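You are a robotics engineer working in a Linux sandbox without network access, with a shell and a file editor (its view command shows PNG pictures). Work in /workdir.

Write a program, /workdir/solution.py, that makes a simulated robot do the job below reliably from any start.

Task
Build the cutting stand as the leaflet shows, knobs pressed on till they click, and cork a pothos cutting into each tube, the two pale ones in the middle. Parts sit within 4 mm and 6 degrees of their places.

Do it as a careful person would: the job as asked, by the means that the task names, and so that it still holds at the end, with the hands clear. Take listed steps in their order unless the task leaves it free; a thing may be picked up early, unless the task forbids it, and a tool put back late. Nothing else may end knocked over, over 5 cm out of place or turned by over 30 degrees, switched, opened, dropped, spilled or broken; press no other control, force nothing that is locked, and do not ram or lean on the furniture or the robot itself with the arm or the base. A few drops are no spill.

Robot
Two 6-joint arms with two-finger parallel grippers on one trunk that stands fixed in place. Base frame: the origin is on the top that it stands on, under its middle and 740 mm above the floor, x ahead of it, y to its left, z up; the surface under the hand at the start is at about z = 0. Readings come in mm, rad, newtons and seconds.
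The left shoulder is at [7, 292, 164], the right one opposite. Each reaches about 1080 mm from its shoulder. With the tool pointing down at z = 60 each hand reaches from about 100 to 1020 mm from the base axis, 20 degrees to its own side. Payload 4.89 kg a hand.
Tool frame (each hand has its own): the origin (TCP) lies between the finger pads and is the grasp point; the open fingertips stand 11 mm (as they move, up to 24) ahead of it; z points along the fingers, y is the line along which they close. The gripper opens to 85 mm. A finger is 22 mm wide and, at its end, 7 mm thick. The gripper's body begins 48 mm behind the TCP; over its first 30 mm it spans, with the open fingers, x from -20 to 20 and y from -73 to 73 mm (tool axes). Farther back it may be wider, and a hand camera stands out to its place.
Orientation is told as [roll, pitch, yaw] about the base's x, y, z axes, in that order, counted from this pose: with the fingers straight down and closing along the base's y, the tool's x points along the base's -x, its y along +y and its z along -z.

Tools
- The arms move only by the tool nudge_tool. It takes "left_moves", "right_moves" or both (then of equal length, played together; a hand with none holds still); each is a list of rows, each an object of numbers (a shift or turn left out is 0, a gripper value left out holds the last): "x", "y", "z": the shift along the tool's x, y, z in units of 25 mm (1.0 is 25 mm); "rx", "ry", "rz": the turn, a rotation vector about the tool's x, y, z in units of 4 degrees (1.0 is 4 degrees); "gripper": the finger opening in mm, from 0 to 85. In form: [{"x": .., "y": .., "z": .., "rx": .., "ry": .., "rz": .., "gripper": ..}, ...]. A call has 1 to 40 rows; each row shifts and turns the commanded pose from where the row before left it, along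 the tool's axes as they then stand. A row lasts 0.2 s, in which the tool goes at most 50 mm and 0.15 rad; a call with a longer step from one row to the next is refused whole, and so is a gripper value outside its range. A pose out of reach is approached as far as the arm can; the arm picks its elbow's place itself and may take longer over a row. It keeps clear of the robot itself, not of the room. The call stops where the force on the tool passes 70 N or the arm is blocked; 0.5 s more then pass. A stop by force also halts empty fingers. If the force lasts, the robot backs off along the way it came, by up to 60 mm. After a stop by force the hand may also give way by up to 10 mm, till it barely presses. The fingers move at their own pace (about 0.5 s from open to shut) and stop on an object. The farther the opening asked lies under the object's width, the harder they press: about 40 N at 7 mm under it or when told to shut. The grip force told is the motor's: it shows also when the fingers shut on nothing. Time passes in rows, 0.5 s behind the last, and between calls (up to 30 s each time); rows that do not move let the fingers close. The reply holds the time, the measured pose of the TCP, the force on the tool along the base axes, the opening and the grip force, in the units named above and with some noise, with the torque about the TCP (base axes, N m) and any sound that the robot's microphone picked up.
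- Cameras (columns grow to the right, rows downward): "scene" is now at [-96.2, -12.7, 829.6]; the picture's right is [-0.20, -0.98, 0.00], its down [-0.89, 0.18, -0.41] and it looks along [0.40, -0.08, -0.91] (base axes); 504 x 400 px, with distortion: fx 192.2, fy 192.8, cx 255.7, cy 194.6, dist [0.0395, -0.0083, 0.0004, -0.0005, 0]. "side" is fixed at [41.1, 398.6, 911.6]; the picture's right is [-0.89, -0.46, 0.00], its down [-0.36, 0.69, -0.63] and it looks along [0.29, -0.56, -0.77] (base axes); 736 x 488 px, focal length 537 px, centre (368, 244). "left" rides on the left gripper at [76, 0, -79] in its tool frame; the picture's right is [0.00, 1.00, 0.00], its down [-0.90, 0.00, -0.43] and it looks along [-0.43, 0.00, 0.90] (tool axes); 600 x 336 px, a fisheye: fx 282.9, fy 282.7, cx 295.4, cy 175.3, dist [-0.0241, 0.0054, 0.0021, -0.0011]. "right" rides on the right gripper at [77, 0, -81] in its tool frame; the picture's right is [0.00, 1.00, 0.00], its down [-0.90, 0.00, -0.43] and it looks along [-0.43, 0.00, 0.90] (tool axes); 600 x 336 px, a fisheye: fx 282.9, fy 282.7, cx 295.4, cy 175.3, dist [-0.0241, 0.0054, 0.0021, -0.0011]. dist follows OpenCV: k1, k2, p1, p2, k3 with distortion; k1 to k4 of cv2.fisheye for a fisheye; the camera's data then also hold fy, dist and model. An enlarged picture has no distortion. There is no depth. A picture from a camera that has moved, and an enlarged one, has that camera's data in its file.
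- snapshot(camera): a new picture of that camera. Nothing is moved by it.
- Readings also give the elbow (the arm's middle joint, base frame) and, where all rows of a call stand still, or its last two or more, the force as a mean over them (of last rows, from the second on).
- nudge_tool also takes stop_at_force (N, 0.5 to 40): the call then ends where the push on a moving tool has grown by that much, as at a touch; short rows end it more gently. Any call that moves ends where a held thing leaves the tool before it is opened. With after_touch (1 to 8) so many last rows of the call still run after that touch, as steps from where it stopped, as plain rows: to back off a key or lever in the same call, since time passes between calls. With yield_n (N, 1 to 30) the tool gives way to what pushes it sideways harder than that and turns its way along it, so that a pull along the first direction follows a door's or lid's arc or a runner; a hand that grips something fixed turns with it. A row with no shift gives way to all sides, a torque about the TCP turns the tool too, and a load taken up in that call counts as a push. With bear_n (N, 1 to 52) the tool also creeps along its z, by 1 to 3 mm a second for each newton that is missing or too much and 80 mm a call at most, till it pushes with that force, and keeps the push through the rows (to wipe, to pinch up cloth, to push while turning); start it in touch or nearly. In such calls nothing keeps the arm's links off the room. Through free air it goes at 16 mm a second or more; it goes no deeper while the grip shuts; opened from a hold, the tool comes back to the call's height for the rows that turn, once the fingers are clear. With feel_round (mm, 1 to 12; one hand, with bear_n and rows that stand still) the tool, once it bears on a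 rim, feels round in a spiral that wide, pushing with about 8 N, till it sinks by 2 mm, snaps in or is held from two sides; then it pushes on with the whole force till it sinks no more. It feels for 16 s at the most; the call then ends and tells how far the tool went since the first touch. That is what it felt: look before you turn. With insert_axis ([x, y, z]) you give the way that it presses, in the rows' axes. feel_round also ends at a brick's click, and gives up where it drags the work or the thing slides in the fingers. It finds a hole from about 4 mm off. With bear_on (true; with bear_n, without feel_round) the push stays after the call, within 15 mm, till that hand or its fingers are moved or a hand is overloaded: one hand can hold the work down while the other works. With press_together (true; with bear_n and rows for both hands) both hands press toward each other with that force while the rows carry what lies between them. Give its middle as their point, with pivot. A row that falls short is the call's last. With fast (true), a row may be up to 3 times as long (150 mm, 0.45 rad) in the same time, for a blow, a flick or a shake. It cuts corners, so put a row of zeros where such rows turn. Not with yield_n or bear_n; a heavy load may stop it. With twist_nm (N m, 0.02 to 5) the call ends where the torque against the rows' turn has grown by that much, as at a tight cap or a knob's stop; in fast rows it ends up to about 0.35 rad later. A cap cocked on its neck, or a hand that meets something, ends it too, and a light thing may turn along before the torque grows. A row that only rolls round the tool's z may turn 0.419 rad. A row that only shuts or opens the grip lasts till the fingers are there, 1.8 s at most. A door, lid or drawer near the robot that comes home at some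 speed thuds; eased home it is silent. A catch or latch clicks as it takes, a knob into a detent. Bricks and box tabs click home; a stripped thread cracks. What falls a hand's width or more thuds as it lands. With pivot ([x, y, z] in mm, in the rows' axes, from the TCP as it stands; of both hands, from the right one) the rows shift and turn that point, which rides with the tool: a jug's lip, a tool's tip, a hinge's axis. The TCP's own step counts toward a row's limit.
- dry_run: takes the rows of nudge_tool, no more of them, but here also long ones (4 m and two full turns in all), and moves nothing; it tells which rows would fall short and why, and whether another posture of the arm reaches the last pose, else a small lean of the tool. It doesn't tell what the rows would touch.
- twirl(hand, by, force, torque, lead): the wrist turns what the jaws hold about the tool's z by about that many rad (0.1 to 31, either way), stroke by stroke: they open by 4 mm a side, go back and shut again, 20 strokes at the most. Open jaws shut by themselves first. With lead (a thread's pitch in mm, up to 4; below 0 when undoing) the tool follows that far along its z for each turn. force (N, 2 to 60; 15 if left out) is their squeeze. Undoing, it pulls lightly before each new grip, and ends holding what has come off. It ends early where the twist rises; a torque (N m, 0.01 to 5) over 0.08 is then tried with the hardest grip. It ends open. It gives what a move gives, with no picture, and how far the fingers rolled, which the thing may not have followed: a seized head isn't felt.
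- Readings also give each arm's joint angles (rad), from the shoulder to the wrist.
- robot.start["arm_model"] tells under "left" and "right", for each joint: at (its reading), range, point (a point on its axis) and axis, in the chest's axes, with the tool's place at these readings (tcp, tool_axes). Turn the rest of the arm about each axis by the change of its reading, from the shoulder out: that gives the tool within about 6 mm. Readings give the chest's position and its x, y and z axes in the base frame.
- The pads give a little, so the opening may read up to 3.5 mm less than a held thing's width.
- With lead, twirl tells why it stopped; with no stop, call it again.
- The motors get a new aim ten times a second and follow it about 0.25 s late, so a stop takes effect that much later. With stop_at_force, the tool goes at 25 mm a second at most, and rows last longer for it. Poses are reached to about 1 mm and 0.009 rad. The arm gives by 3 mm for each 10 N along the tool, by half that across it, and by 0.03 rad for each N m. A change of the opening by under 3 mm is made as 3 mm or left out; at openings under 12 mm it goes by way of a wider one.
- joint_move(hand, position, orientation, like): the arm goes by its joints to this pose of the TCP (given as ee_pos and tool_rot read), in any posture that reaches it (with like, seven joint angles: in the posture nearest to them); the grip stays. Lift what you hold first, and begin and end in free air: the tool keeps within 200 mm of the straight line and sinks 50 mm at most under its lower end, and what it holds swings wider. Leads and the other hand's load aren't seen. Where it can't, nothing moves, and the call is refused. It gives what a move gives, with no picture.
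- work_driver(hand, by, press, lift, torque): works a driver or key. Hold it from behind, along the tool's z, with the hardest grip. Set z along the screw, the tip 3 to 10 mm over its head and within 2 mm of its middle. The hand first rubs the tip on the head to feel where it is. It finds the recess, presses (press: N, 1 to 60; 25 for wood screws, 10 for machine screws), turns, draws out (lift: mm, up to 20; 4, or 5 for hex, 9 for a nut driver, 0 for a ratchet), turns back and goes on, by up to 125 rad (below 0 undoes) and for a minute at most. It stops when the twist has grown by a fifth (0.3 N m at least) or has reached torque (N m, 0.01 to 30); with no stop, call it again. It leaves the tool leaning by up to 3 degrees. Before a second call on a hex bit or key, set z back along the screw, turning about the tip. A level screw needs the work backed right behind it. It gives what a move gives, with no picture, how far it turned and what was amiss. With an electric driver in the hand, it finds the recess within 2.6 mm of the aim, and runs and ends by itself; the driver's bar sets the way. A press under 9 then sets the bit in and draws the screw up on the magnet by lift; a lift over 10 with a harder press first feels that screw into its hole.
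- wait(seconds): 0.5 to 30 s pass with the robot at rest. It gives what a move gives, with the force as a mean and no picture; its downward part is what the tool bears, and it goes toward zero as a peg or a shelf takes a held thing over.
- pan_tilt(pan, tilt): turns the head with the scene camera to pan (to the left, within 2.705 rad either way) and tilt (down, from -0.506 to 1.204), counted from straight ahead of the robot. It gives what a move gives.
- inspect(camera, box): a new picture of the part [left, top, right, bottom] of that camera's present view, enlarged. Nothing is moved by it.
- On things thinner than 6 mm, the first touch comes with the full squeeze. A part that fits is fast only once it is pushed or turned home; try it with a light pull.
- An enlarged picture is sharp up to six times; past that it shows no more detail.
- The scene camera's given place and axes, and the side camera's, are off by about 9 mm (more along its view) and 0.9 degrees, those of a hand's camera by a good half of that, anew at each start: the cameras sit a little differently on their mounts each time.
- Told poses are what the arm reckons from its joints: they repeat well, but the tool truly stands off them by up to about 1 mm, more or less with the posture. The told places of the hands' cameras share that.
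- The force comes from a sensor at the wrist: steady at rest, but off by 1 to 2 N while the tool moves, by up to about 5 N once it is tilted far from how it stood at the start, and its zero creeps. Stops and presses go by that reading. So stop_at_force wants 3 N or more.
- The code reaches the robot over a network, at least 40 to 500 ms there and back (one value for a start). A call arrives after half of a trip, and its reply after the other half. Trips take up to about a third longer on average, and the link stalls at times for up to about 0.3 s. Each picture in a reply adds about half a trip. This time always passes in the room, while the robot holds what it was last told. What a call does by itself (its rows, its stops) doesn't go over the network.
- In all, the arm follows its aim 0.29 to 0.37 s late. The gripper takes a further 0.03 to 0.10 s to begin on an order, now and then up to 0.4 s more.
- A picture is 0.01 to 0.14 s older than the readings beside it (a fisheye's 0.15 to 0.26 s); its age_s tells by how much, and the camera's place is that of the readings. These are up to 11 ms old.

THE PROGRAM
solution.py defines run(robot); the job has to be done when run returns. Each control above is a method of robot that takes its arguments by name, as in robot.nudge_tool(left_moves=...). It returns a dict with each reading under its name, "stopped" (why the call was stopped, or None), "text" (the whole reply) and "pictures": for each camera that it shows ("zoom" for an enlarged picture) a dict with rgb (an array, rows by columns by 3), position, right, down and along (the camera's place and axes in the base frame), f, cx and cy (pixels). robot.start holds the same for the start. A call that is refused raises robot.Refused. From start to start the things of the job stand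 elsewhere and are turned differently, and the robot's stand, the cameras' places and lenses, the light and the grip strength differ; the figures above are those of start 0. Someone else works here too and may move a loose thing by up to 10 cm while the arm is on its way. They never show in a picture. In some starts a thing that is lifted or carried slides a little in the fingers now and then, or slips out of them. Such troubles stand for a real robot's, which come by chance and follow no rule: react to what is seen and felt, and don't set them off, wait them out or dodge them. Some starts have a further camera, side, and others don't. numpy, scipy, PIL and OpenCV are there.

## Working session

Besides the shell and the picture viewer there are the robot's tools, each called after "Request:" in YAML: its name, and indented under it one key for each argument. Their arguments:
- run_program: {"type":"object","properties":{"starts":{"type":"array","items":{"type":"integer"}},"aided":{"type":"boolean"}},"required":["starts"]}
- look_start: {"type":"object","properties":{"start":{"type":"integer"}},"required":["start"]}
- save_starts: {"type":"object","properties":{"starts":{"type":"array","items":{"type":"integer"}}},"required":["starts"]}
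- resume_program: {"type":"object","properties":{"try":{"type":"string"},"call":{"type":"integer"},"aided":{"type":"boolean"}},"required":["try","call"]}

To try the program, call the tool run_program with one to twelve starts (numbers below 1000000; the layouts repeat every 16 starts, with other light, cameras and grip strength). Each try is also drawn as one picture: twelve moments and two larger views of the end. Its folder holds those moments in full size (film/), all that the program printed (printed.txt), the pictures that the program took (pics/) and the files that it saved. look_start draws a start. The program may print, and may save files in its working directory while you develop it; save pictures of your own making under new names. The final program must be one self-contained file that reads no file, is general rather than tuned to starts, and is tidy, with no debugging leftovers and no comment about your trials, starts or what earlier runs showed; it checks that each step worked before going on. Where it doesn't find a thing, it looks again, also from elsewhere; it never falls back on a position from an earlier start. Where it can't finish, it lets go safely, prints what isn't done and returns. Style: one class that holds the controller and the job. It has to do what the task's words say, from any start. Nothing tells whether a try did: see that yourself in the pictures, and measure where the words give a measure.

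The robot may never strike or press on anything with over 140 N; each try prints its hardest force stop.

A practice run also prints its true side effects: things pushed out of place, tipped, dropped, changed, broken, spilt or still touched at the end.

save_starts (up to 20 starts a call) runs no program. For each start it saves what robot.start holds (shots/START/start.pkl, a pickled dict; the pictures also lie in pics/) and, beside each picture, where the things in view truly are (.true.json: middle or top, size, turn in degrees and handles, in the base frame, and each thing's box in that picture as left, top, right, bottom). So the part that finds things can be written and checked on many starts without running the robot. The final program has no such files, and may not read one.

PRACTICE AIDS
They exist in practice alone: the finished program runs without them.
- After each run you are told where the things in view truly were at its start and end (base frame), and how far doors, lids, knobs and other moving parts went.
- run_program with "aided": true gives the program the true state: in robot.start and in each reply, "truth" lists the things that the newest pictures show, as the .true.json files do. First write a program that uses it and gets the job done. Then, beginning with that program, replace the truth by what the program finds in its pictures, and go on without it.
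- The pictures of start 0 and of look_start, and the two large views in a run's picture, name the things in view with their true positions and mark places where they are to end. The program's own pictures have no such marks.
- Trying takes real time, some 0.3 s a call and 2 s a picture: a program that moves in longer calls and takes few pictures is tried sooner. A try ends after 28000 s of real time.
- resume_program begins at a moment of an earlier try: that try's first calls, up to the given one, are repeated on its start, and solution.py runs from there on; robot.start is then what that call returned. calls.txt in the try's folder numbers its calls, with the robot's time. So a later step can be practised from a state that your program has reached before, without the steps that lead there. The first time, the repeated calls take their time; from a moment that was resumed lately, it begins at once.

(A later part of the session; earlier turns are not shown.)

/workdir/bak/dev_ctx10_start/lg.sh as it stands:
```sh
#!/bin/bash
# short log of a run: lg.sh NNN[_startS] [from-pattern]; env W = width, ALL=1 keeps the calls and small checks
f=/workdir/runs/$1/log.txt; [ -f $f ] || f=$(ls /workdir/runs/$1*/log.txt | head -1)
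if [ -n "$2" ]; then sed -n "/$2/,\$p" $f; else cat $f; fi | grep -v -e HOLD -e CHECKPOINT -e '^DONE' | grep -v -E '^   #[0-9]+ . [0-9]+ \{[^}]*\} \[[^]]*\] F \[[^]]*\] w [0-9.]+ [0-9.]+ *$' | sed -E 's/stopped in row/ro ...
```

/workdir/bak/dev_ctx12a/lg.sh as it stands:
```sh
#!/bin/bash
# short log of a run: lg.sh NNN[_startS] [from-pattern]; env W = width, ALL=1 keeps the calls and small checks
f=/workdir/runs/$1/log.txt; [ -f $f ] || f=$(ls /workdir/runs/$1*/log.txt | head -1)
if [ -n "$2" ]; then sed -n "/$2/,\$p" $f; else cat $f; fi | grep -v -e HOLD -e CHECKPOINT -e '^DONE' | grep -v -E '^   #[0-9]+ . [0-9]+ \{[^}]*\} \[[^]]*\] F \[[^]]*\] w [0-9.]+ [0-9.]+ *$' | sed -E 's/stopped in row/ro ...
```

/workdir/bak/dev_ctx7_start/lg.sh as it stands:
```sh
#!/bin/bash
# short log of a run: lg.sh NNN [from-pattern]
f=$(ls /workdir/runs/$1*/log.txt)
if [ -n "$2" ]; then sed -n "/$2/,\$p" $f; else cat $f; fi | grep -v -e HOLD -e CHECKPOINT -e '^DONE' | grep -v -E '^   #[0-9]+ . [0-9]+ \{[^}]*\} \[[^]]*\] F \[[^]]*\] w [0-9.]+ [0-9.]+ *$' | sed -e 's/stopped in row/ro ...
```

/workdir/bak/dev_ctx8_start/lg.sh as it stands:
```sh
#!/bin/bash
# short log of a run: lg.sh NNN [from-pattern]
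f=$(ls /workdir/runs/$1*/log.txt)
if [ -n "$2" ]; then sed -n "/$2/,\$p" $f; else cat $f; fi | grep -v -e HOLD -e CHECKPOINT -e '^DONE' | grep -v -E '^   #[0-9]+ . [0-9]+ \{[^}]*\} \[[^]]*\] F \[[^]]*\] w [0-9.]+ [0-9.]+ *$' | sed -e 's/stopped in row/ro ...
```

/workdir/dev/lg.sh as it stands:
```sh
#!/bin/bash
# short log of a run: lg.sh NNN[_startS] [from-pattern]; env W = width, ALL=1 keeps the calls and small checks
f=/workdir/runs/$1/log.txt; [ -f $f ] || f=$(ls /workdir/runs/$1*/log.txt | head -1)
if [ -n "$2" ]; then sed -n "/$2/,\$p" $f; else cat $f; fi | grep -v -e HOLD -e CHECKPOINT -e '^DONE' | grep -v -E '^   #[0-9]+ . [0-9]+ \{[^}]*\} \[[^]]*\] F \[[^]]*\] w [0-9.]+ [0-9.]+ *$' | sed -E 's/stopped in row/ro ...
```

```bash
cd /workdir; W=190 dev/lg.sh 049_start79 "STEP 9" | head -150; cat dev/hist.py
```

```text
STEP 9
 examine c15 (565.8 -435.0 11.7|z 0.31 0.94 0.10) 0.93 [ 8.4 102.7]
 reach c15 right w 27 49 tilt 62 (570.2 -421.8 27.2|z -0.12 -0.36 -0.93) score 3.78 [ 0. 0. 60.]
 #396 r 1 {} [569.7, -423.3, 27.2] F [0.5, 2.6, -0.7] w 24.9 1.6 row 1 (right hand): the held thing left the tool; 
 #397 r 2 {} [569.7, -423.2, 27.2] F [0.7, 2.6, -0.7] w 23.6 1.0 row 2 (right hand): the held thing left the tool; 
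 see hold 3 0.85 [ 0.1 -0.1 -0.1 -0.1 -0.2 0.1] [(0.85, 0), (0.4, 9), (0.37, 10), (0.01, 28), (0.01, 28), (0.01, 44), (0.04, 44), (0.04, 60), (0.07, 60), (0.0, 78), (0.09, 78)]
 bias [ 0.7 0. -0.9]
 heights [(0.77, 0), (0.62, 1), (0.0, 13)]
 seated c15 1 0.92 [ 0.5 -0.6 0.2 0. 0. 0. ]
STEP 10
 examine c13 (360.3 -476.6 14.4|z 0.99 -0.02 0.11) 0.93 [7.1 1.6]
 reach c13 right w 27 49 tilt 68 (371.9 -476.9 28.1|z -0.27 0.01 -0.96) score 3.8 [ 0. 0. 60.]
 see hold 3 0.82 [ 0.1 -0. -0.2 0.1 0.3 -0.3] [(0.82, 0), (0.83, 6), (0.8, 7), (0.01, 28), (0.03, 28), (0.01, 44), (0.07, 44), (0.01, 60), (0.13, 60), (0.02, 78), (0.11, 78)]
 bias [-1.1 -0.9 0.5]
 heights [(0.62, 0), (0.6, 1), (0.0, 13)]
 seated c13 1 0.86 [0.1 1.6 0.2 0. 0. 0. ]
STEP 11
 examine c12 (491.3 -279.5 21.5|z -0.31 -0.94 0.11) 0.91 [0.5 0.5]
ASIDE c12 None
RAKE c12 0.6 [-9. 44. 0.] [ -8. -19. 107.]
 reach c12 right w 3 3 tilt 67 (477.5 -395.6 47.1|z -0.07 0.33 -0.94) score 0.6 [-9. 44. 0.]
 examine c12 (488.2 -271.1 20.5|z -0.29 -0.94 0.17) 0.87 [14.2 86.6]
ASIDE c12 -1.21
SHOVE 19 1.89 [ 0. -65. 0.]
 reach holder 0 left w 44 66 tilt 0 (282.4 -319.9 110.1|z 0.00 0.00 -1.00) score 1.89 [ 0. -65. 0.]
 follow holder 0 (353.5 -383.9 0.0|z 0.00 0.00 1.00) 0.93 [0.5 0.1]
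 examine c12 (487.6 -334.7 19.7|z -0.29 -0.94 0.16) 0.83 [63.6 81.5]
ASIDE c12 -0.84
SHOVE 14 2.75 [ 0. -65. 0.]
 reach holder 0 right w 44 66 tilt 0 (353.5 -383.9 110.1|z 0.00 0.00 -1.00) score 2.75 [ 0. -65. 0.]
 follow holder 0 (354.0 -447.5 0.0|z 0.00 0.00 1.00) 0.89 [1.4 0.1]
 examine c12 (487.3 -399.8 19.6|z -0.29 -0.94 0.16) 0.72 [65.1 88.7]
ASIDE c12 -0.56
SHOVE 24 3.5 [ -0. -65. 0.]
 reach holder 0 right w 44 66 tilt 0 (354.0 -447.5 110.1|z 0.00 0.00 -1.00) score 3.5 [ -0. -65. 0.]
 follow holder 0 (354.2 -511.9 0.0|z 0.00 0.00 1.00) 0.94 [1. 0.]
 examine c12 (486.8 -464.9 19.5|z -0.29 -0.94 0.16) 0.82 [65.1 91. ]
ASIDE c12 -1.06
SHOVE 28 3.51 [ -0. -65. 0.]
 reach holder 0 right w 44 66 tilt 0 (354.2 -511.9 110.1|z 0.00 0.00 -1.00) score 3.51 [ -0. -65. 0.]
 follow holder 0 (353.8 -575.5 0.0|z 0.00 0.00 1.00) 0.94 [0.8 0.1]
 examine c12 (486.7 -529.0 19.9|z -0.28 -0.94 0.17) 0.84 [64. 91.]
ASIDE c12 -0.86
RAKE c12 1.12 [-80. 24. 0.] [ -6. -22. -46.]
 reach c12 right w 3 3 tilt 100 (522.9 -484.9 29.0|z -0.10 -0.33 -0.94) score 1.12 [-80. 24. 0.]
 examine c12 (441.4 -525.5 18.4|z 0.26 -0.95 0.19) 0.86 [22.3 94.9]
ASIDE c12 0.32
 reach c12 right w 27 49 tilt 120 (444.2 -522.2 31.4|z -0.04 -0.68 -0.73) score 0.32 [-25. 92. 3.]
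 set down c12 (180.0 -170.0 17.0|z -0.70 0.70 0.12)
 examine c12 (174.0 -175.1 14.1|z -0.79 0.60 0.12) 0.92 [8.3 7.5]
 reach c12 right w 27 49 tilt 62 (164.0 -167.4 27.6|z 0.28 -0.22 -0.93) score 3.65 [ 0. 0. 60.]
 #578 r 1 {} [163.9, -167.4, 27.9] F [-0.1, 3.0, -0.2] w 23.9 0.6 row 1 (right hand): the held thing left the tool; 
 see hold 3 0.62 [ 0.9 -1.4 -1.2 0. 24.9 -0. ] [(0.04, 1), (0.02, 14), (0.27, 17), (0.01, 28), (0.62, 25), (0.01, 44), (0.15, 44), (0.01, 60), (0.15, 60), (0.01, 79), (0.1, 78)]
 no put
 set down c12 (210.0 -80.0 17.0|z 0.00 0.99 0.12)
 examine c12 (210.3 -77.1 13.7|z 0.01 0.99 0.11) 0.88 [4.4 1. ]
 reach c12 right w 27 49 tilt 62 (210.4 -64.2 26.9|z -0.00 -0.37 -0.93) score 3.65 [ 0. 0. 60.]
 grasp failed
 examine c12 (210.5 -77.0 12.7|z 0.00 1.00 0.10) 0.93 [1. 0.6]
 reach c12 left w 27 49 tilt 62 (210.5 -63.1 28.1|z -0.00 -0.38 -0.93) score 3.35 [ 0. 0. 60.]
 see hold 3 0.75 [-0. 0.1 1.1 0.1 10.3 -0.3] [(0.64, 3), (0.01, 14), (0.75, 10), (0.05, 28), (0.03, 28), (0.06, 44), (0.13, 44), (0.03, 60), (0.1, 60), (0.0, 78), (0.08, 78)]
 see hold 3 0.55 [-0.1 0.3 0.4 0.1 -0.7 -0.3] [(0.55, 1), (0.14, 14), (0.14, 14), (0.02, 28), (0.14, 28), (0.01, 44), (0.12, 44), (0.02, 60), (0.08, 60), (0.01, 78), (0.15, 78)]
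 bias [0.9 1. 0.7]
 heights [(0.45, -1), (0.34, 3), (0.06, 13)]
 seated c12 1 0.78 [-0.1 1.4 -1.4 0. 0. 0. ]
STEP 12
 examine c14 (261.2 -372.9 13.4|z 0.99 0.01 0.13) 0.0 [0. 0.]
 FORGET c14 [ 261. -373. 13.]
 discover c[]
 search c[ 255. -378. 18.]
 heights [(0.05, 1), (0.0, 7), (0.0, 14)]
 heights [(0.0, 0), (0.0, 6), (0.0, 13)]
 discover c[(0.76, '(255.6 -624.0 14.4|z -0.38 0.83 0.41)')]
 examine c31 (249.0 -621.7 14.2|z 0.99 -0.01 0.15) 0.82 [ 7. 170.2]
ASIDE c31 None
RAKE c31 None None None
ASIDE c31 None
RAKE c31 None None None
ASIDE c31 None
RAKE c31 None None None
 FORGET c31 [ 249. -622. 14.]
 search c[ 268. -378. 18.]
 discover c[]
 search c[ 155. -608. 18.]
 heights [(0.2, 1), (0.2, 5), (0.17, 12)]
 heights [(0.27, 0), (0.33, 7), (0.32, 13)]
 discover c[(0.83, '(248.7 -621.8 12.8|z 0.99 -0.01 0.12)')]
 examine c32 (249.7 -621.9 13.4|z 0.99 -0.01 0.12) 0.89 [1.1 0.2]
ASIDE c32 None
RAKE c32 None None None
ASIDE c32 None
RAKE c32 None None None
ASIDE c32 None
RAKE c32 None None None
 FORGET c32 [ 250. -622. 13.]
 search c[ 258. -490. 18.]
 heights [(0.14, -2), (0.13, 6), (0.06, 12)]
 heights [(0.13, 1), (0.18, 6), (0.14, 11)]
 heights [(0.05, 1), (0.11, 8), (0.1, 12)]
 heights [(0.09, -2), (0.13, 7), (0.13, 13)]
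 discover c[]
 search c[ 231. -619. 18.]
 heights [(0.11, 5), (0.17, 7), (0.11, 11)]
 heights [(0.13, 5), (0.2, 8), (0.18, 11)]
 heights [(0.07, 5), (0.11, 8), (0.08, 11)]
 heights [(0.08, 0), (0.1, 8), (0.1, 15)]
 discover c[(0.86, '(249.6 -622.0 13.8|z 0.99 -0.01 0.14)')]
 examine c33 (249.6 -621.9 14.1|z 0.99 -0.01 0.14) 0.92 [0.3 0.4]
ASIDE c33 None
RAKE c33 None None None
ASIDE c33 None
RAKE c33 None None None
ASIDE c33 None
RAKE c33 None None None
 FORGET c33 [ 250. -622. 14.]
 search c[ 213. -614. 18.]
 heights [(0.16, 0), (0.11, 6), (0.12, 13)]
 heights [(0.0, 0), (0.11, 6), (0.13, 13)]
 heights [(0.08, 0), (0.06, 7), (0.08, 15)]
 discover c[(0.9, '(250.3 -621.6 14.2|z 0.99 -0.01 0.14)'), (0.42, '(221.1 -604.3 79.4|z 0.15 0.23 0.96)')]
 examine c34 (249.9 -621.7 14.2|z 0.99 -0.01 0.14) 0.92 [0.4 0.1]
ASIDE c34 None
RAKE c34 None None None
ASIDE c34 None
RAKE c34 None None None
ASIDE c34 None
RAKE c34 None None None
 FORGET c34 [ 250. -622. 14.]
 search c[ 213. -614. 18.]
 heights [(0.1, 0), (0.1, 7), (0.2, 13)]
 heights [(0.0, 0), (0.11, 7), (0.15, 13)]
 heights [(0.0, 1), (0.06, 7), (0.07, 13)]
 discover c[(0.92, '(250.0 -621.5 15.6|z 0.99 -0.01 0.16)')]
 examine c35 (249.7 -621.5 15.0|z 0.99 -0.01 0.15) 0.89 [0.7 0.5]
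ASIDE c35 None
RAKE c35 None None None
SHOVE 3 2.8 [ 0. 205. -0.]
 reach holder 0 right w 44 66 tilt 0 (353.8 -575.5 110.1|z 0.00 0.00 -1.00) score 2.8 [ 0. 205. -0.]
 follow holder 0 (354.0 -369.0 0.0|z 0.00 0.00 1.00) 0.95 [1.2 0. ]
SHOVE 3 2.81 [ 0. 49. -0.]
 reach holder 0 left w 44 66 tilt 0 (354.0 -369.0 110.1|z 0.00 0.00 -1.00) score 2.81 [ 0. 49. -0.]
 follow holder 0 (353.6 -320.8 0.0|z 0.00 0.00 1.00) 0.99 [0.4 0.1]
 heights [(0.55, 1), (0.49, 4), (0.32, 12)]
 seated c15 2 0.78 [-0.2 0.7 0.8 0. 0. 0. ]
 heights [(0.63, 0), (0.42, 2), (0.21, 11)]
 seated c13 2 0.68 [0.2 0.4 0. 0. 0. 0. ]
 heights [(0.62, 0), (0.37, 5), (0.24, 11)]
 seated c12 2 0.77 [ 0.5 -0.3 0.4 0. 0. 0. ]
 examine c35 (249.8 -622.0 14.1|z 0.99 -0.00 0.15) 0.98 [1.1 0.2]
ASIDE c35 None
# usage: hist.py RUN word  -> changes of true poses of things whose name has the word
import sys,glob,pickle,numpy as np
f=open(sorted(glob.glob(f'/workdir/runs/{sys.argv[1]}*/replies.pkl'))[0],'rb'); seen=[]
lo=int(sys.argv[3]) if len(sys.argv)>3 else 0; hi=int(sys.argv[4]) if len(sys.argv)>4 else 1e9
try:
    while 1:
        n,name,k,r=pickle.load(f)
        for t in r.get('truth',[]):
            if sys.argv[2] in t['name']:
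                v=np.array([*t['centre'],t['tilt']])
                if not any(a==t['name'] and np.abs(b-v).max()<2.5 for a,b in seen):
                    seen.append((t['name'],v))
                    if lo<=n<=hi: print(n,t['name'],[int(x) for x in t['centre']],'yaw',int(t['yaw']),'tilt',t['tilt'])
except EOFError: pass
```

```bash
cd /workdir; ls runs/049_start79 | head -50; tail -20 runs/049_start79/printed.txt
```

```text
calls.txt
ck_clear.pkl
ck_s0.pkl
ck_s1.pkl
ck_s10.pkl
ck_s11.pkl
ck_s12.pkl
ck_s2.pkl
ck_s3.pkl
ck_s4.pkl
ck_s5.pkl
ck_s6.pkl
ck_s7.pkl
ck_s8.pkl
ck_s9.pkl
ck_stock.pkl
film
film.png
log.txt
pics
printed.txt
replies.pkl
solution.py
views_survey.pkl
Not done: the dark cutting, -99 mm from the plinth's middle.
```

```bash
cd /workdir; python dev/hist.py 049_start79 cutting2; echo; python dev/hist.py 049_start79 cutting3; echo;  python dev/hist.py 049_start79 cutting1;  python dev/hist.py 049_start79 cutting0; python dev/hist.py 049_start79 cutting4; grep -n "RAKE\|SHOVE\|set down\|grasp failed\|STEP" runs/049_start79/log.txt | head -30; cat dev/lg.sh; cat dev/off.py
```

```text
38:  set down cutting 13 (360.0 -470.0 17.0|z 0.99 0.00 0.12|yaw 180.0)
59:  set down cutting 15 (570.0 -440.0 17.0|z 0.70 0.70 0.12|yaw -135.0)
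61:STEP 0
71:  set down upright 8 (120.0 -140.0 9.0|z -1.00 0.00 0.00|yaw 180.0)
88:STEP 1
98:  set down upright 9 (120.0 190.0 9.0|z -0.00 -1.00 0.00|yaw -90.0)
115:STEP 2
132:STEP 3
158:STEP 4
187:  set down knob 22 (210.0 10.0 12.0|z 0.00 1.00 0.00|yaw -180.0)
215:STEP 5
234:STEP 6
253:STEP 7
272:STEP 8
291:STEP 9
315:STEP 10
338:STEP 11
341:RAKE cutting 12 0.6 [-9. 44.  0.] [ -8. -19. 107.]
350:SHOVE 19 1.89 [  0. -65.   0.]
361:SHOVE 14 2.75 [  0. -65.   0.]
372:SHOVE 24 3.5 [ -0. -65.   0.]
383:SHOVE 28 3.51 [ -0. -65.   0.]
394:RAKE cutting 12 1.12 [-80.  24.   0.] [ -6. -22. -46.]
414:  set down cutting 12 (180.0 -170.0 17.0|z -0.70 0.70 0.12|yaw -45.0)
430:  set down cutting 12 (210.0 -80.0 17.0|z 0.00 0.99 0.12|yaw -90.0)
443:  grasp failed
470:STEP 12
482:RAKE cutting 31 None None None
484:RAKE cutting 31 None None None
486:RAKE cutting 31 None None None
#!/bin/bash
# short log of a run: lg.sh NNN[_startS] [from-pattern]; env W = width, ALL=1 keeps the calls and small checks
f=/workdir/runs/$1/log.txt; [ -f $f ] || f=$(ls /workdir/runs/$1*/log.txt | head -1)
if [ -n "$2" ]; then sed -n "/$2/,\$p" $f; else cat $f; fi | grep -v -e HOLD -e CHECKPOINT -e '^DONE' | grep -v -E '^   #[0-9]+ . [0-9]+ \{[^}]*\} \[[^]]*\] F \[[^]]*\] w [0-9.]+ [0-9.]+ *$' | sed -E 's/stopped in row/row/; s/the commanded pose is now the measured one//; s/\|yaw [-0-9.]+//g; s/np.float(64|32)//g; s/ +/ /g; s/cutting /c/g' | if [ -n "$ALL" ]; then cat; else grep -v -E '^ #.*(FORCE|snap)|^ #[0-9]+ . [0-9]+ \{.stop_at_force|track|left to go|touch|pressed|in place|bore|^ knob \[|corked|follow rack|reach (tube|knob)|STEP [2-8]$'; fi | cut -c1-${W:-170}
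# offline preamble: loads the built program
import sys; sys.path.insert(0,'/workdir/dev')
exec(compile(open('/workdir/solution.py').read(),'/workdir/solution.py','exec'))
from mont import mont
from data import *
LOG=sys.stdout
def show(view,gamma=0.7): return (255*(np.clip(view.rgb[...,::-1],0,255)/255.)**gamma*(0.6+0.4*view.seen[...,None])).astype('u1').copy()
def dots(im,uv,col,sc=1):
    for u in np.round((uv+0.5)*sc-0.5).astype(int):
        if 0<=u[0]<im.shape[1] and 0<=u[1]<im.shape[0]: im[u[1],u[0]]=col
def replies(run):
    out=[]; f=open(sorted(glob.glob(f'/workdir/runs/{run}*/replies.pkl'))[0],'rb')
    try:
        while 1: out.append(pickle.load(f))
    except EOFError: return out
def ck(run,tag): return restore(sorted(glob.glob(f'/workdir/runs/{run}*/ck_{tag}.pkl'))[0],lambda n:SimpleNamespace(n=n))
def reshoot(job,R,n,without=()):
    i=[k for k,e in enumerate(R) if e[0]==n][0]; _,name,k,rep=R[i]
    j=max(q for q in range(i) if R[q][1]=='nudge_tool'); job.state=R[j][3]; job.aim={h:job.tool(h) for h in HANDS}
    job.robot=SimpleNamespace(inspect=lambda **kw:rep,n=n); return job.shoot(k['camera'],without)
def shots(R,a,b): return [n for n,name,k,r in R if name=='inspect' and a<=n<=b]
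def tr(R,n,word): return [(t['centre'],t['yaw'],t['tilt']) for e in R if e[0]==n for t in e[3].get('truth',[]) if word in t['name']]
def draw(im,v,shape,T,col=(0,255,0)):
    dots(im,project(v,outline(shape,T,v,3)[0])[0],col); return im
def pic(R,n,size=450):
    r=[e for e in R if e[0]==n][0][3]; im=r['pictures']['zoom']['rgb'][...,::-1].copy()
    im=(255*(im/255.)**0.7).astype('u1'); cv2.putText(im,str(n),(10,30),0,1,(0,0,255),2); return cv2.resize(im,(size,size),interpolation=cv2.INTER_AREA)
def grid(ims,cols=4,out='/workdir/v/a.png'):
    ims=list(ims)
    while len(ims)%cols: ims.append(ims[0]*0)
    cv2.imwrite(out,np.vstack([np.hstack(ims[i:i+cols]) for i in range(0,len(ims),cols)]))
class End(Exception): pass
class Replay:
    """feeds recorded replies after call n; raises End after call `until`"""
    class Refused(Exception): pass
    def __init__(s,R,n,until=1e9): s.R={e[0]:e for e in R}; s.n=n; s.until=until
    def __getattr__(s,name):
        def call(**k):
            if s.n+1>s.until or s.n+1 not in s.R: raise End(name,k)
            s.n+=1; e=s.R[s.n]
            if e[1]!=name or set(e[2])!=set(k): raise End('differs',s.n,name,e[1])
            return e[3]
        return call
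def replay(run,tag,until=1e9):
    R=replies(run); job=ck(run,tag); job.robot=Replay(R,job.robot.n,until); return job,R
```

View /workdir/runs/049_start79/film.png

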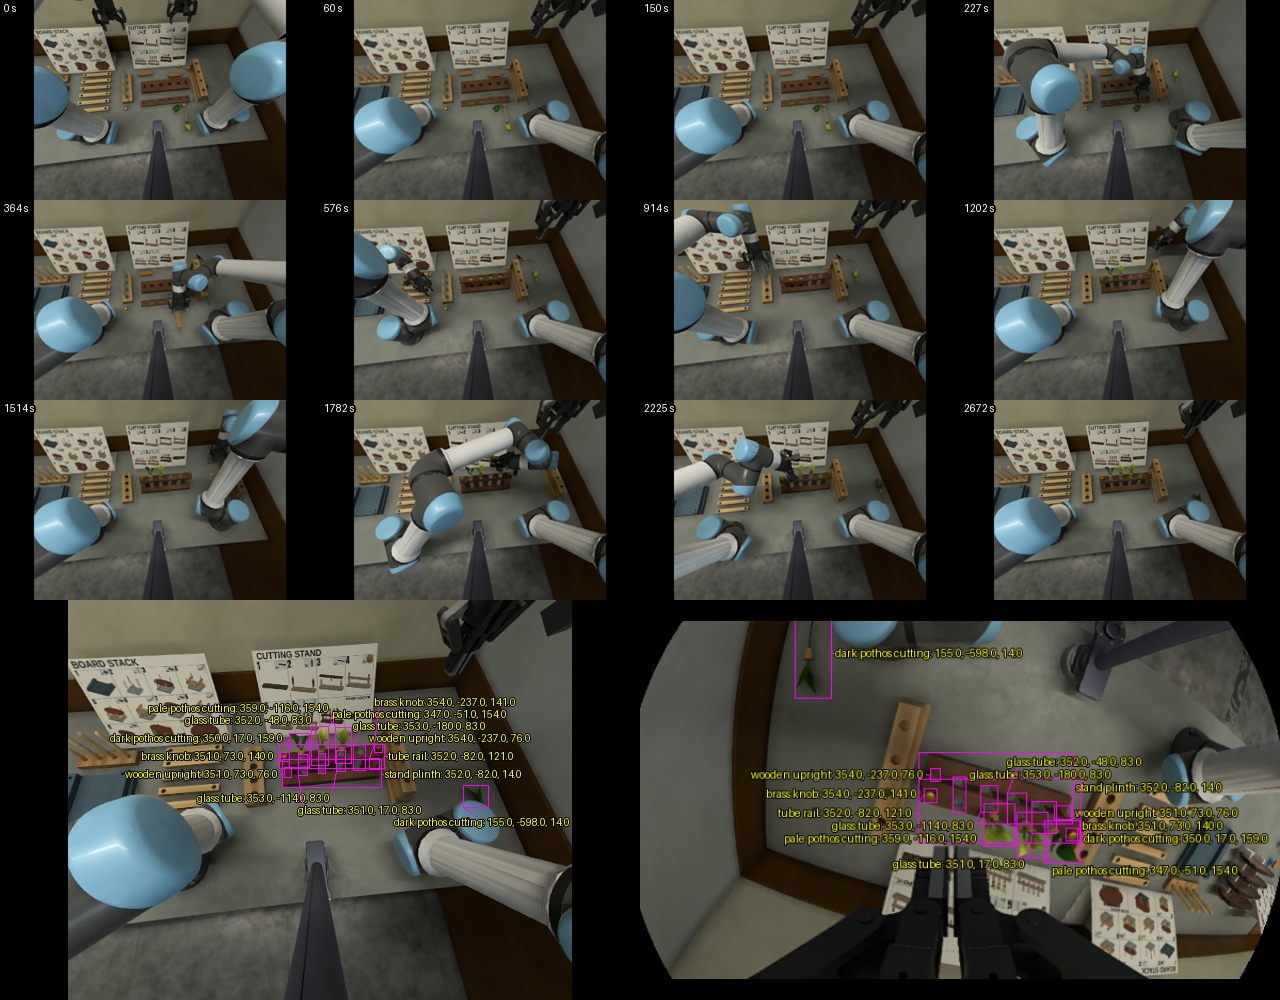

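```bash
cd /workdir; python dev/hist.py 049_start79 pothos; W=150 dev/lg.sh 049_start79 "STEP 12" | tail -32 | grep -v heights
```

```text
1 dark pothos cutting [267, -374, 14] yaw -80 tilt 83
1 pale pothos cutting [81, -196, 19] yaw -53 tilt 85
1 pale pothos cutting [486, -278, 19] yaw 163 tilt 84
1 dark pothos cutting [183, -191, 14] yaw 33 tilt 83
67 pale pothos cutting [81, -195, 79] yaw -47 tilt 85
68 pale pothos cutting [358, -469, 65] yaw 110 tilt 83
69 pale pothos cutting [359, -469, 19] yaw 110 tilt 83
70 pale pothos cutting [359, -479, 19] yaw -119 tilt 85
104 dark pothos cutting [185, -191, 75] yaw 30 tilt 83
105 dark pothos cutting [574, -437, 63] yaw -31 tilt 84
106 dark pothos cutting [574, -437, 16] yaw -26 tilt 81
107 dark pothos cutting [567, -431, 13] yaw -21 tilt 84
399 dark pothos cutting [568, -430, 72] yaw -21 tilt 84
400 dark pothos cutting [351, 17, 260] yaw -94 tilt 0
407 dark pothos cutting [352, 17, 254] yaw -94 tilt 0
409 dark pothos cutting [350, 17, 165] yaw -94 tilt 0
410 dark pothos cutting [350, 17, 159] yaw -94 tilt 0
428 pale pothos cutting [359, -478, 78] yaw -117 tilt 84
429 pale pothos cutting [347, -52, 257] yaw -153 tilt 1
436 pale pothos cutting [347, -52, 251] yaw -153 tilt 0
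437 pale pothos cutting [348, -51, 246] yaw -153 tilt 0
438 pale pothos cutting [348, -51, 161] yaw -153 tilt 0
439 pale pothos cutting [347, -51, 154] yaw -152 tilt 0
452 pale pothos cutting [484, -272, 17] yaw 168 tilt 81
467 dark pothos cutting [264, -431, 14] yaw -81 tilt 83
467 pale pothos cutting [483, -335, 16] yaw 170 tilt 81
486 dark pothos cutting [260, -496, 14] yaw -81 tilt 83
486 pale pothos cutting [482, -401, 16] yaw 170 tilt 81
504 dark pothos cutting [257, -560, 14] yaw -81 tilt 83
504 pale pothos cutting [482, -464, 16] yaw 170 tilt 81
522 dark pothos cutting [254, -623, 14] yaw -81 tilt 83
522 pale pothos cutting [482, -528, 16] yaw 170 tilt 81
539 pale pothos cutting [437, -527, 14] yaw -153 tilt 80
557 pale pothos cutting [412, -436, 17] yaw -153 tilt 79
558 pale pothos cutting [412, -437, 77] yaw -153 tilt 80
559 pale pothos cutting [185, -168, 71] yaw 56 tilt 84
560 pale pothos cutting [181, -168, 57] yaw 55 tilt 84
561 pale pothos cutting [181, -167, 10] yaw 59 tilt 82
563 pale pothos cutting [176, -172, 12] yaw 54 tilt 84
580 pale pothos cutting [177, -171, 71] yaw 48 tilt 109
581 pale pothos cutting [352, -109, 257] yaw 86 tilt 26
589 pale pothos cutting [215, -78, 58] yaw 1 tilt 84
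591 pale pothos cutting [214, -78, 12] yaw 1 tilt 84
630 pale pothos cutting [217, -77, 12] yaw 2 tilt 84
632 pale pothos cutting [216, -77, 72] yaw 0 tilt 89
633 pale pothos cutting [359, -116, 251] yaw -18 tilt 10
640 pale pothos cutting [359, -116, 251] yaw -18 tilt 0
647 pale pothos cutting [359, -116, 246] yaw -18 tilt 1
648 pale pothos cutting [359, -117, 240] yaw -18 tilt 1
649 pale pothos cutting [359, -118, 155] yaw -18 tilt 0
773 dark pothos cutting [235, -618, 14] yaw -74 tilt 82
786 dark pothos cutting [220, -591, 14] yaw -82 tilt 83
799 dark pothos cutting [228, -607, 14] yaw -66 tilt 83
840 dark pothos cutting [217, -596, 14] yaw -68 tilt 84
853 dark pothos cutting [200, -589, 14] yaw -66 tilt 84
866 dark pothos cutting [204, -594, 14] yaw -80 tilt 83
879 dark pothos cutting [174, -612, 14] yaw -86 tilt 83
881 dark pothos cutting [174, -618, 14] yaw -86 tilt 83
892 dark pothos cutting [164, -600, 15] yaw -105 tilt 81
894 dark pothos cutting [166, -605, 14] yaw -87 tilt 84
905 dark pothos cutting [161, -602, 15] yaw -97 tilt 82
907 dark pothos cutting [162, -606, 14] yaw -86 tilt 84
918 dark pothos cutting [154, -597, 13] yaw -87 tilt 83
ASIDE c35 -0.43
 reach c35 right w 27 49 tilt 90 (229.3 -605.7 29.1|z 0.10 0.05 -0.99) score -0.43 [ 0. 0. 60.]
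 no way to the grasp
 examine c35 (223.8 -608.5 12.4|z 0.89 0.44 0.11) 0.93 [0.2 0. ]
ASIDE c35 -1.13
RAKE c35 0.22 [-70. 47. 0.] [ -5. 45. 101.]
 reach c35 right w 3 3 tilt 52 (342.2 -592.5 37.5|z -0.34 -0.51 -0.79) score 0.22 [-70. 47. 0.]
 examine c35 (208.1 -598.6 10.2|z 0.82 0.57 0.04) 0.77 [ 7.5 11. ]
ASIDE c35 None
RAKE c35 -0.67 [-53. 25. 0.] [ -5. 45. 101.]
 reach c35 right w 3 3 tilt 56 (323.1 -565.1 28.5|z -0.27 -0.56 -0.79) score -0.67 [-53. 25. 0.]
 examine c35 (195.3 -591.5 12.2|z 0.81 0.59 0.03) 0.8 [7.9 7. ]
ASIDE c35 None
RAKE c35 -0.59 [ 35. -48. 0.] [ -4. -52. 75.]
 reach c35 right w 3 3 tilt 50 (237.5 -496.7 29.8|z -0.50 -0.36 -0.79) score -0.59 [ 35. -48. 0.]
 examine c35 (199.5 -593.2 11.6|z 0.97 0.23 0.11) 0.88 [ 4.7 11.1]
ASIDE c35 None
RAKE c35 -0.47 [-33. -31. 0.] [ -7. -19. 107.]
 reach c35 right w 3 3 tilt 52 (310.6 -540.1 35.0|z -0.45 -0.42 -0.79) score -0.47 [-33. -31. 0.]
 examine c35 (171.0 -616.9 13.2|z 0.98 0.12 0.14) 0.87 [ 16.9 140.7]
ASIDE c35 None
RAKE c35 -1.23 [-42. 56. 0.] [-4. 33. 94.]
 reach c35 right w 3 3 tilt 39 (283.3 -626.7 35.9|z -0.66 -0.49 -0.57) score -1.23 [-42. 56. 0.]
 examine c35 (159.0 -605.3 13.5|z 0.96 0.24 0.14) 0.85 [ 6.5 12.6]
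ASIDE c35 None
RAKE c35 -0.91 [-31. 32. 0.] [-4. 33. 94.]
 reach c35 right w 3 3 tilt 39 (271.7 -600.9 36.3|z -0.59 -0.57 -0.57) score -0.91 [-31. 32. 0.]
 examine c35 (157.7 -606.3 13.7|z 0.97 0.21 0.08) 0.89 [ 10.5 113.9]
ASIDE c35 None
RAKE c35 -1.25 [-30. 33. 0.] [-3. 33. 94.]
 reach c35 right w 3 3 tilt 41 (270.9 -605.7 32.5|z -0.61 -0.55 -0.57) score -1.25 [-30. 33. 0.]
real 2892 cpu 774 peakMB 330
```

```bash
cd /workdir; ALL=1 W=170 dev/lg.sh 049_start79 | sed -n '1,70p'
```

```text
 holder first (367.0 -316.0 0.0|z 0.00 0.00 1.00)
 discover upright [(0.85, '(443.1 -126.3 9.0|z 0.01 -1.00 0.00)'), (0.85, '(478.6 19.8 9.0|z -0.07 1.00 0.00)'), (0.6, '(732.9 377.1 18.0|z 0.83 0.56 0.00)'), (0.35, '(39
 discover knob [(0.96, '(86.1 -3.7 0.0|z 0.00 0.00 1.00)'), (0.86, '(201.6 210.2 0.0|z 0.00 0.00 1.00)'), (0.33, '(457.4 -320.0 0.0|z 0.00 0.00 1.00)')]
 heights [(0.08, 0), (0.08, 5), (0.08, 13)]
 corked 0.08 0.5 0.0
 heights [(0.07, 0), (0.06, 6), (0.07, 13)]
 corked 0.07 0.62 0.02
 heights [(0.06, 0), (0.05, 6), (0.03, 14)]
 corked 0.03 0.55 0.05
 heights [(0.04, 0), (0.03, 6), (0.08, 14)]
 corked 0.08 0.49 0.33
 discover c[(0.9, '(491.0 -279.1 21.3|z -0.32 -0.94 0.11)'), (0.88, '(79.8 -194.4 14.0|z -0.99 0.06 0.09)'), (0.85, '(261.2 -372.9 13.4|z 0.99 0.01 0.13)'), (0.79, '(186.
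 * holder 0 (354.4 -319.7 0.0|z 0.00 0.00 1.00) 
 * rack 1 (354.3 198.6 0.0|z 0.00 0.00 1.00) 
 * plinth 2 (352.4 -81.5 0.0|z 0.00 0.00 1.00) 
 * rail 7 (228.9 -68.8 0.0|z 0.00 0.00 1.00) 
 * upright 8 (443.1 -126.3 9.0|z 0.01 -1.00 0.00) 
 * upright 9 (478.6 19.8 9.0|z -0.07 1.00 0.00) 
 * knob 10 (86.1 -3.7 0.0|z 0.00 0.00 1.00) 
 * knob 11 (201.6 210.2 0.0|z 0.00 0.00 1.00) 
 * c12 pale (491.0 -279.1 21.3|z -0.32 -0.94 0.11) 
 * c13 pale (79.8 -194.4 14.0|z -0.99 0.06 0.09) 
 * c14 dark (261.2 -372.9 13.4|z 0.99 0.01 0.13) 
 * c15 dark (186.1 -196.0 13.5|z -0.39 0.91 0.13) 
 examine c13 (80.3 -194.1 14.1|z -0.99 0.06 0.08) 0.91 [0.6 0.5]
ASIDE c13 1.29
 reach c13 right w 27 49 tilt 80 (65.1 -189.0 30.5|z 0.08 -0.26 -0.96) score 1.29 [ 0. 0. 60.]
 in place 1.0
 set down c13 (360.0 -470.0 17.0|z 0.99 0.00 0.12)
 examine c15 (185.5 -195.9 13.7|z -0.39 0.91 0.14) 0.89 [0.6 0.6]
ASIDE c15 0.63
 reach c15 left w 27 49 tilt 78 (178.2 -189.1 30.1|z 0.26 0.03 -0.96) score 0.63 [ 0. 0. 60.]
 in place 0.96
 SLIP c15
 examine c15 (186.7 -196.2 13.4|z -0.35 0.93 0.13) 0.91 [1.3 2.5]
ASIDE c15 0.31
 reach c15 right w 27 49 tilt 68 (177.8 -185.9 32.6|z 0.31 -0.15 -0.94) score 0.31 [ 0. 0. 60.]
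 in place 1.0
 #102 r 1 {} [178.0, -185.6, 31.8] F [-1.1, 1.8, 0.8] w 26.0 0.1 row 1 (right hand): the held thing left the tool; 
 set down c15 (570.0 -440.0 17.0|z 0.70 0.70 0.12)
STEP 0
 examine upright 8 (442.9 -126.4 9.0|z 0.01 -1.00 0.00) 0.96 [0.2 0.1]
ASIDE upright 8 1.18
 reach upright 8 right w 36 45.0 tilt 72 (443.4 -184.6 28.0|z -0.00 0.31 -0.95) score 1.18 [ 0. 0. 60.]
 in place 0.94
 #120 r 10 {'stop_at_force': 4} [61.3, -139.3, 28.7] F [-1.1, 2.0, 0.7] w 35.9 43.9 row 10 (right hand): FORCE
 set down upright 8 (120.0 -140.0 9.0|z -1.00 0.00 0.00)
 examine upright 8 (119.3 -139.1 9.0|z -1.00 0.00 0.00) 0.93 [1.1 0.2]
 reach upright 8 right w 36 58 tilt 50 (52.2 -138.9 27.1|z 0.64 -0.00 -0.77) score 3.02 [ 0. 0. 60.]
 in place 0.85
 track plinth 2 0.95 [-0.02 0.09 0.04]
 bias [-0. -0.3 0.4]
 #137 r 15 {'stop_at_force': 8} [350.9, 54.6, 94.6] F [1.4, 2.1, -0.8] w 35.9 44.2 row 13 (right hand): FORCE
 left to go 0.1 [-0.2 -0.7]
 seated upright 8 1 0.89 [ 0.4 0.3 -0.2 0.1 -0. -0.1]
STEP 1
 examine upright 9 (477.9 19.2 9.0|z -0.06 1.00 0.00) 0.93 [0.9 0.5]
ASIDE upright 9 1.59
 reach upright 9 left w 36 58 tilt 72 (474.4 77.2 28.0|z 0.02 -0.31 -0.95) score 1.59 [ 0. 0. 60.]
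 in place 0.95
 #154 l 10 {'stop_at_force': 4} [120.2, 132.3, 27.9] F [-0.1, 0.0, -0.3] w 35.9 43.8 row 10 (left hand): FORCE
 set down upright 9 (120.0 190.0 9.0|z -0.00 -1.00 0.00)
 examine upright 9 (120.1 192.9 9.0|z 0.01 -1.00 0.00) 0.95 [2.9 0.4]
 reach upright 9 right w 36 58 tilt 60 (120.5 129.9 28.1|z -0.00 0.50 -0.87) score 3.68 [ 0. 0. 60.]
 in place 0.99
 track plinth 2 0.57 [0.05 0.14 0.06]
 bias [ 0.1 -0. -0.9]
 #173 r 15 {'stop_at_force': 8} [354.1, -217.0, 90.8] F [-1.3, 1.1, 2.0] w 35.9 44.1 row 13 (right hand): FORCE
 left to go -0.2 [0.2 0.1]
 seated upright 9 1 0.87 [ 0.3 0.1 0.4 0. 0.2 -0.1]
```

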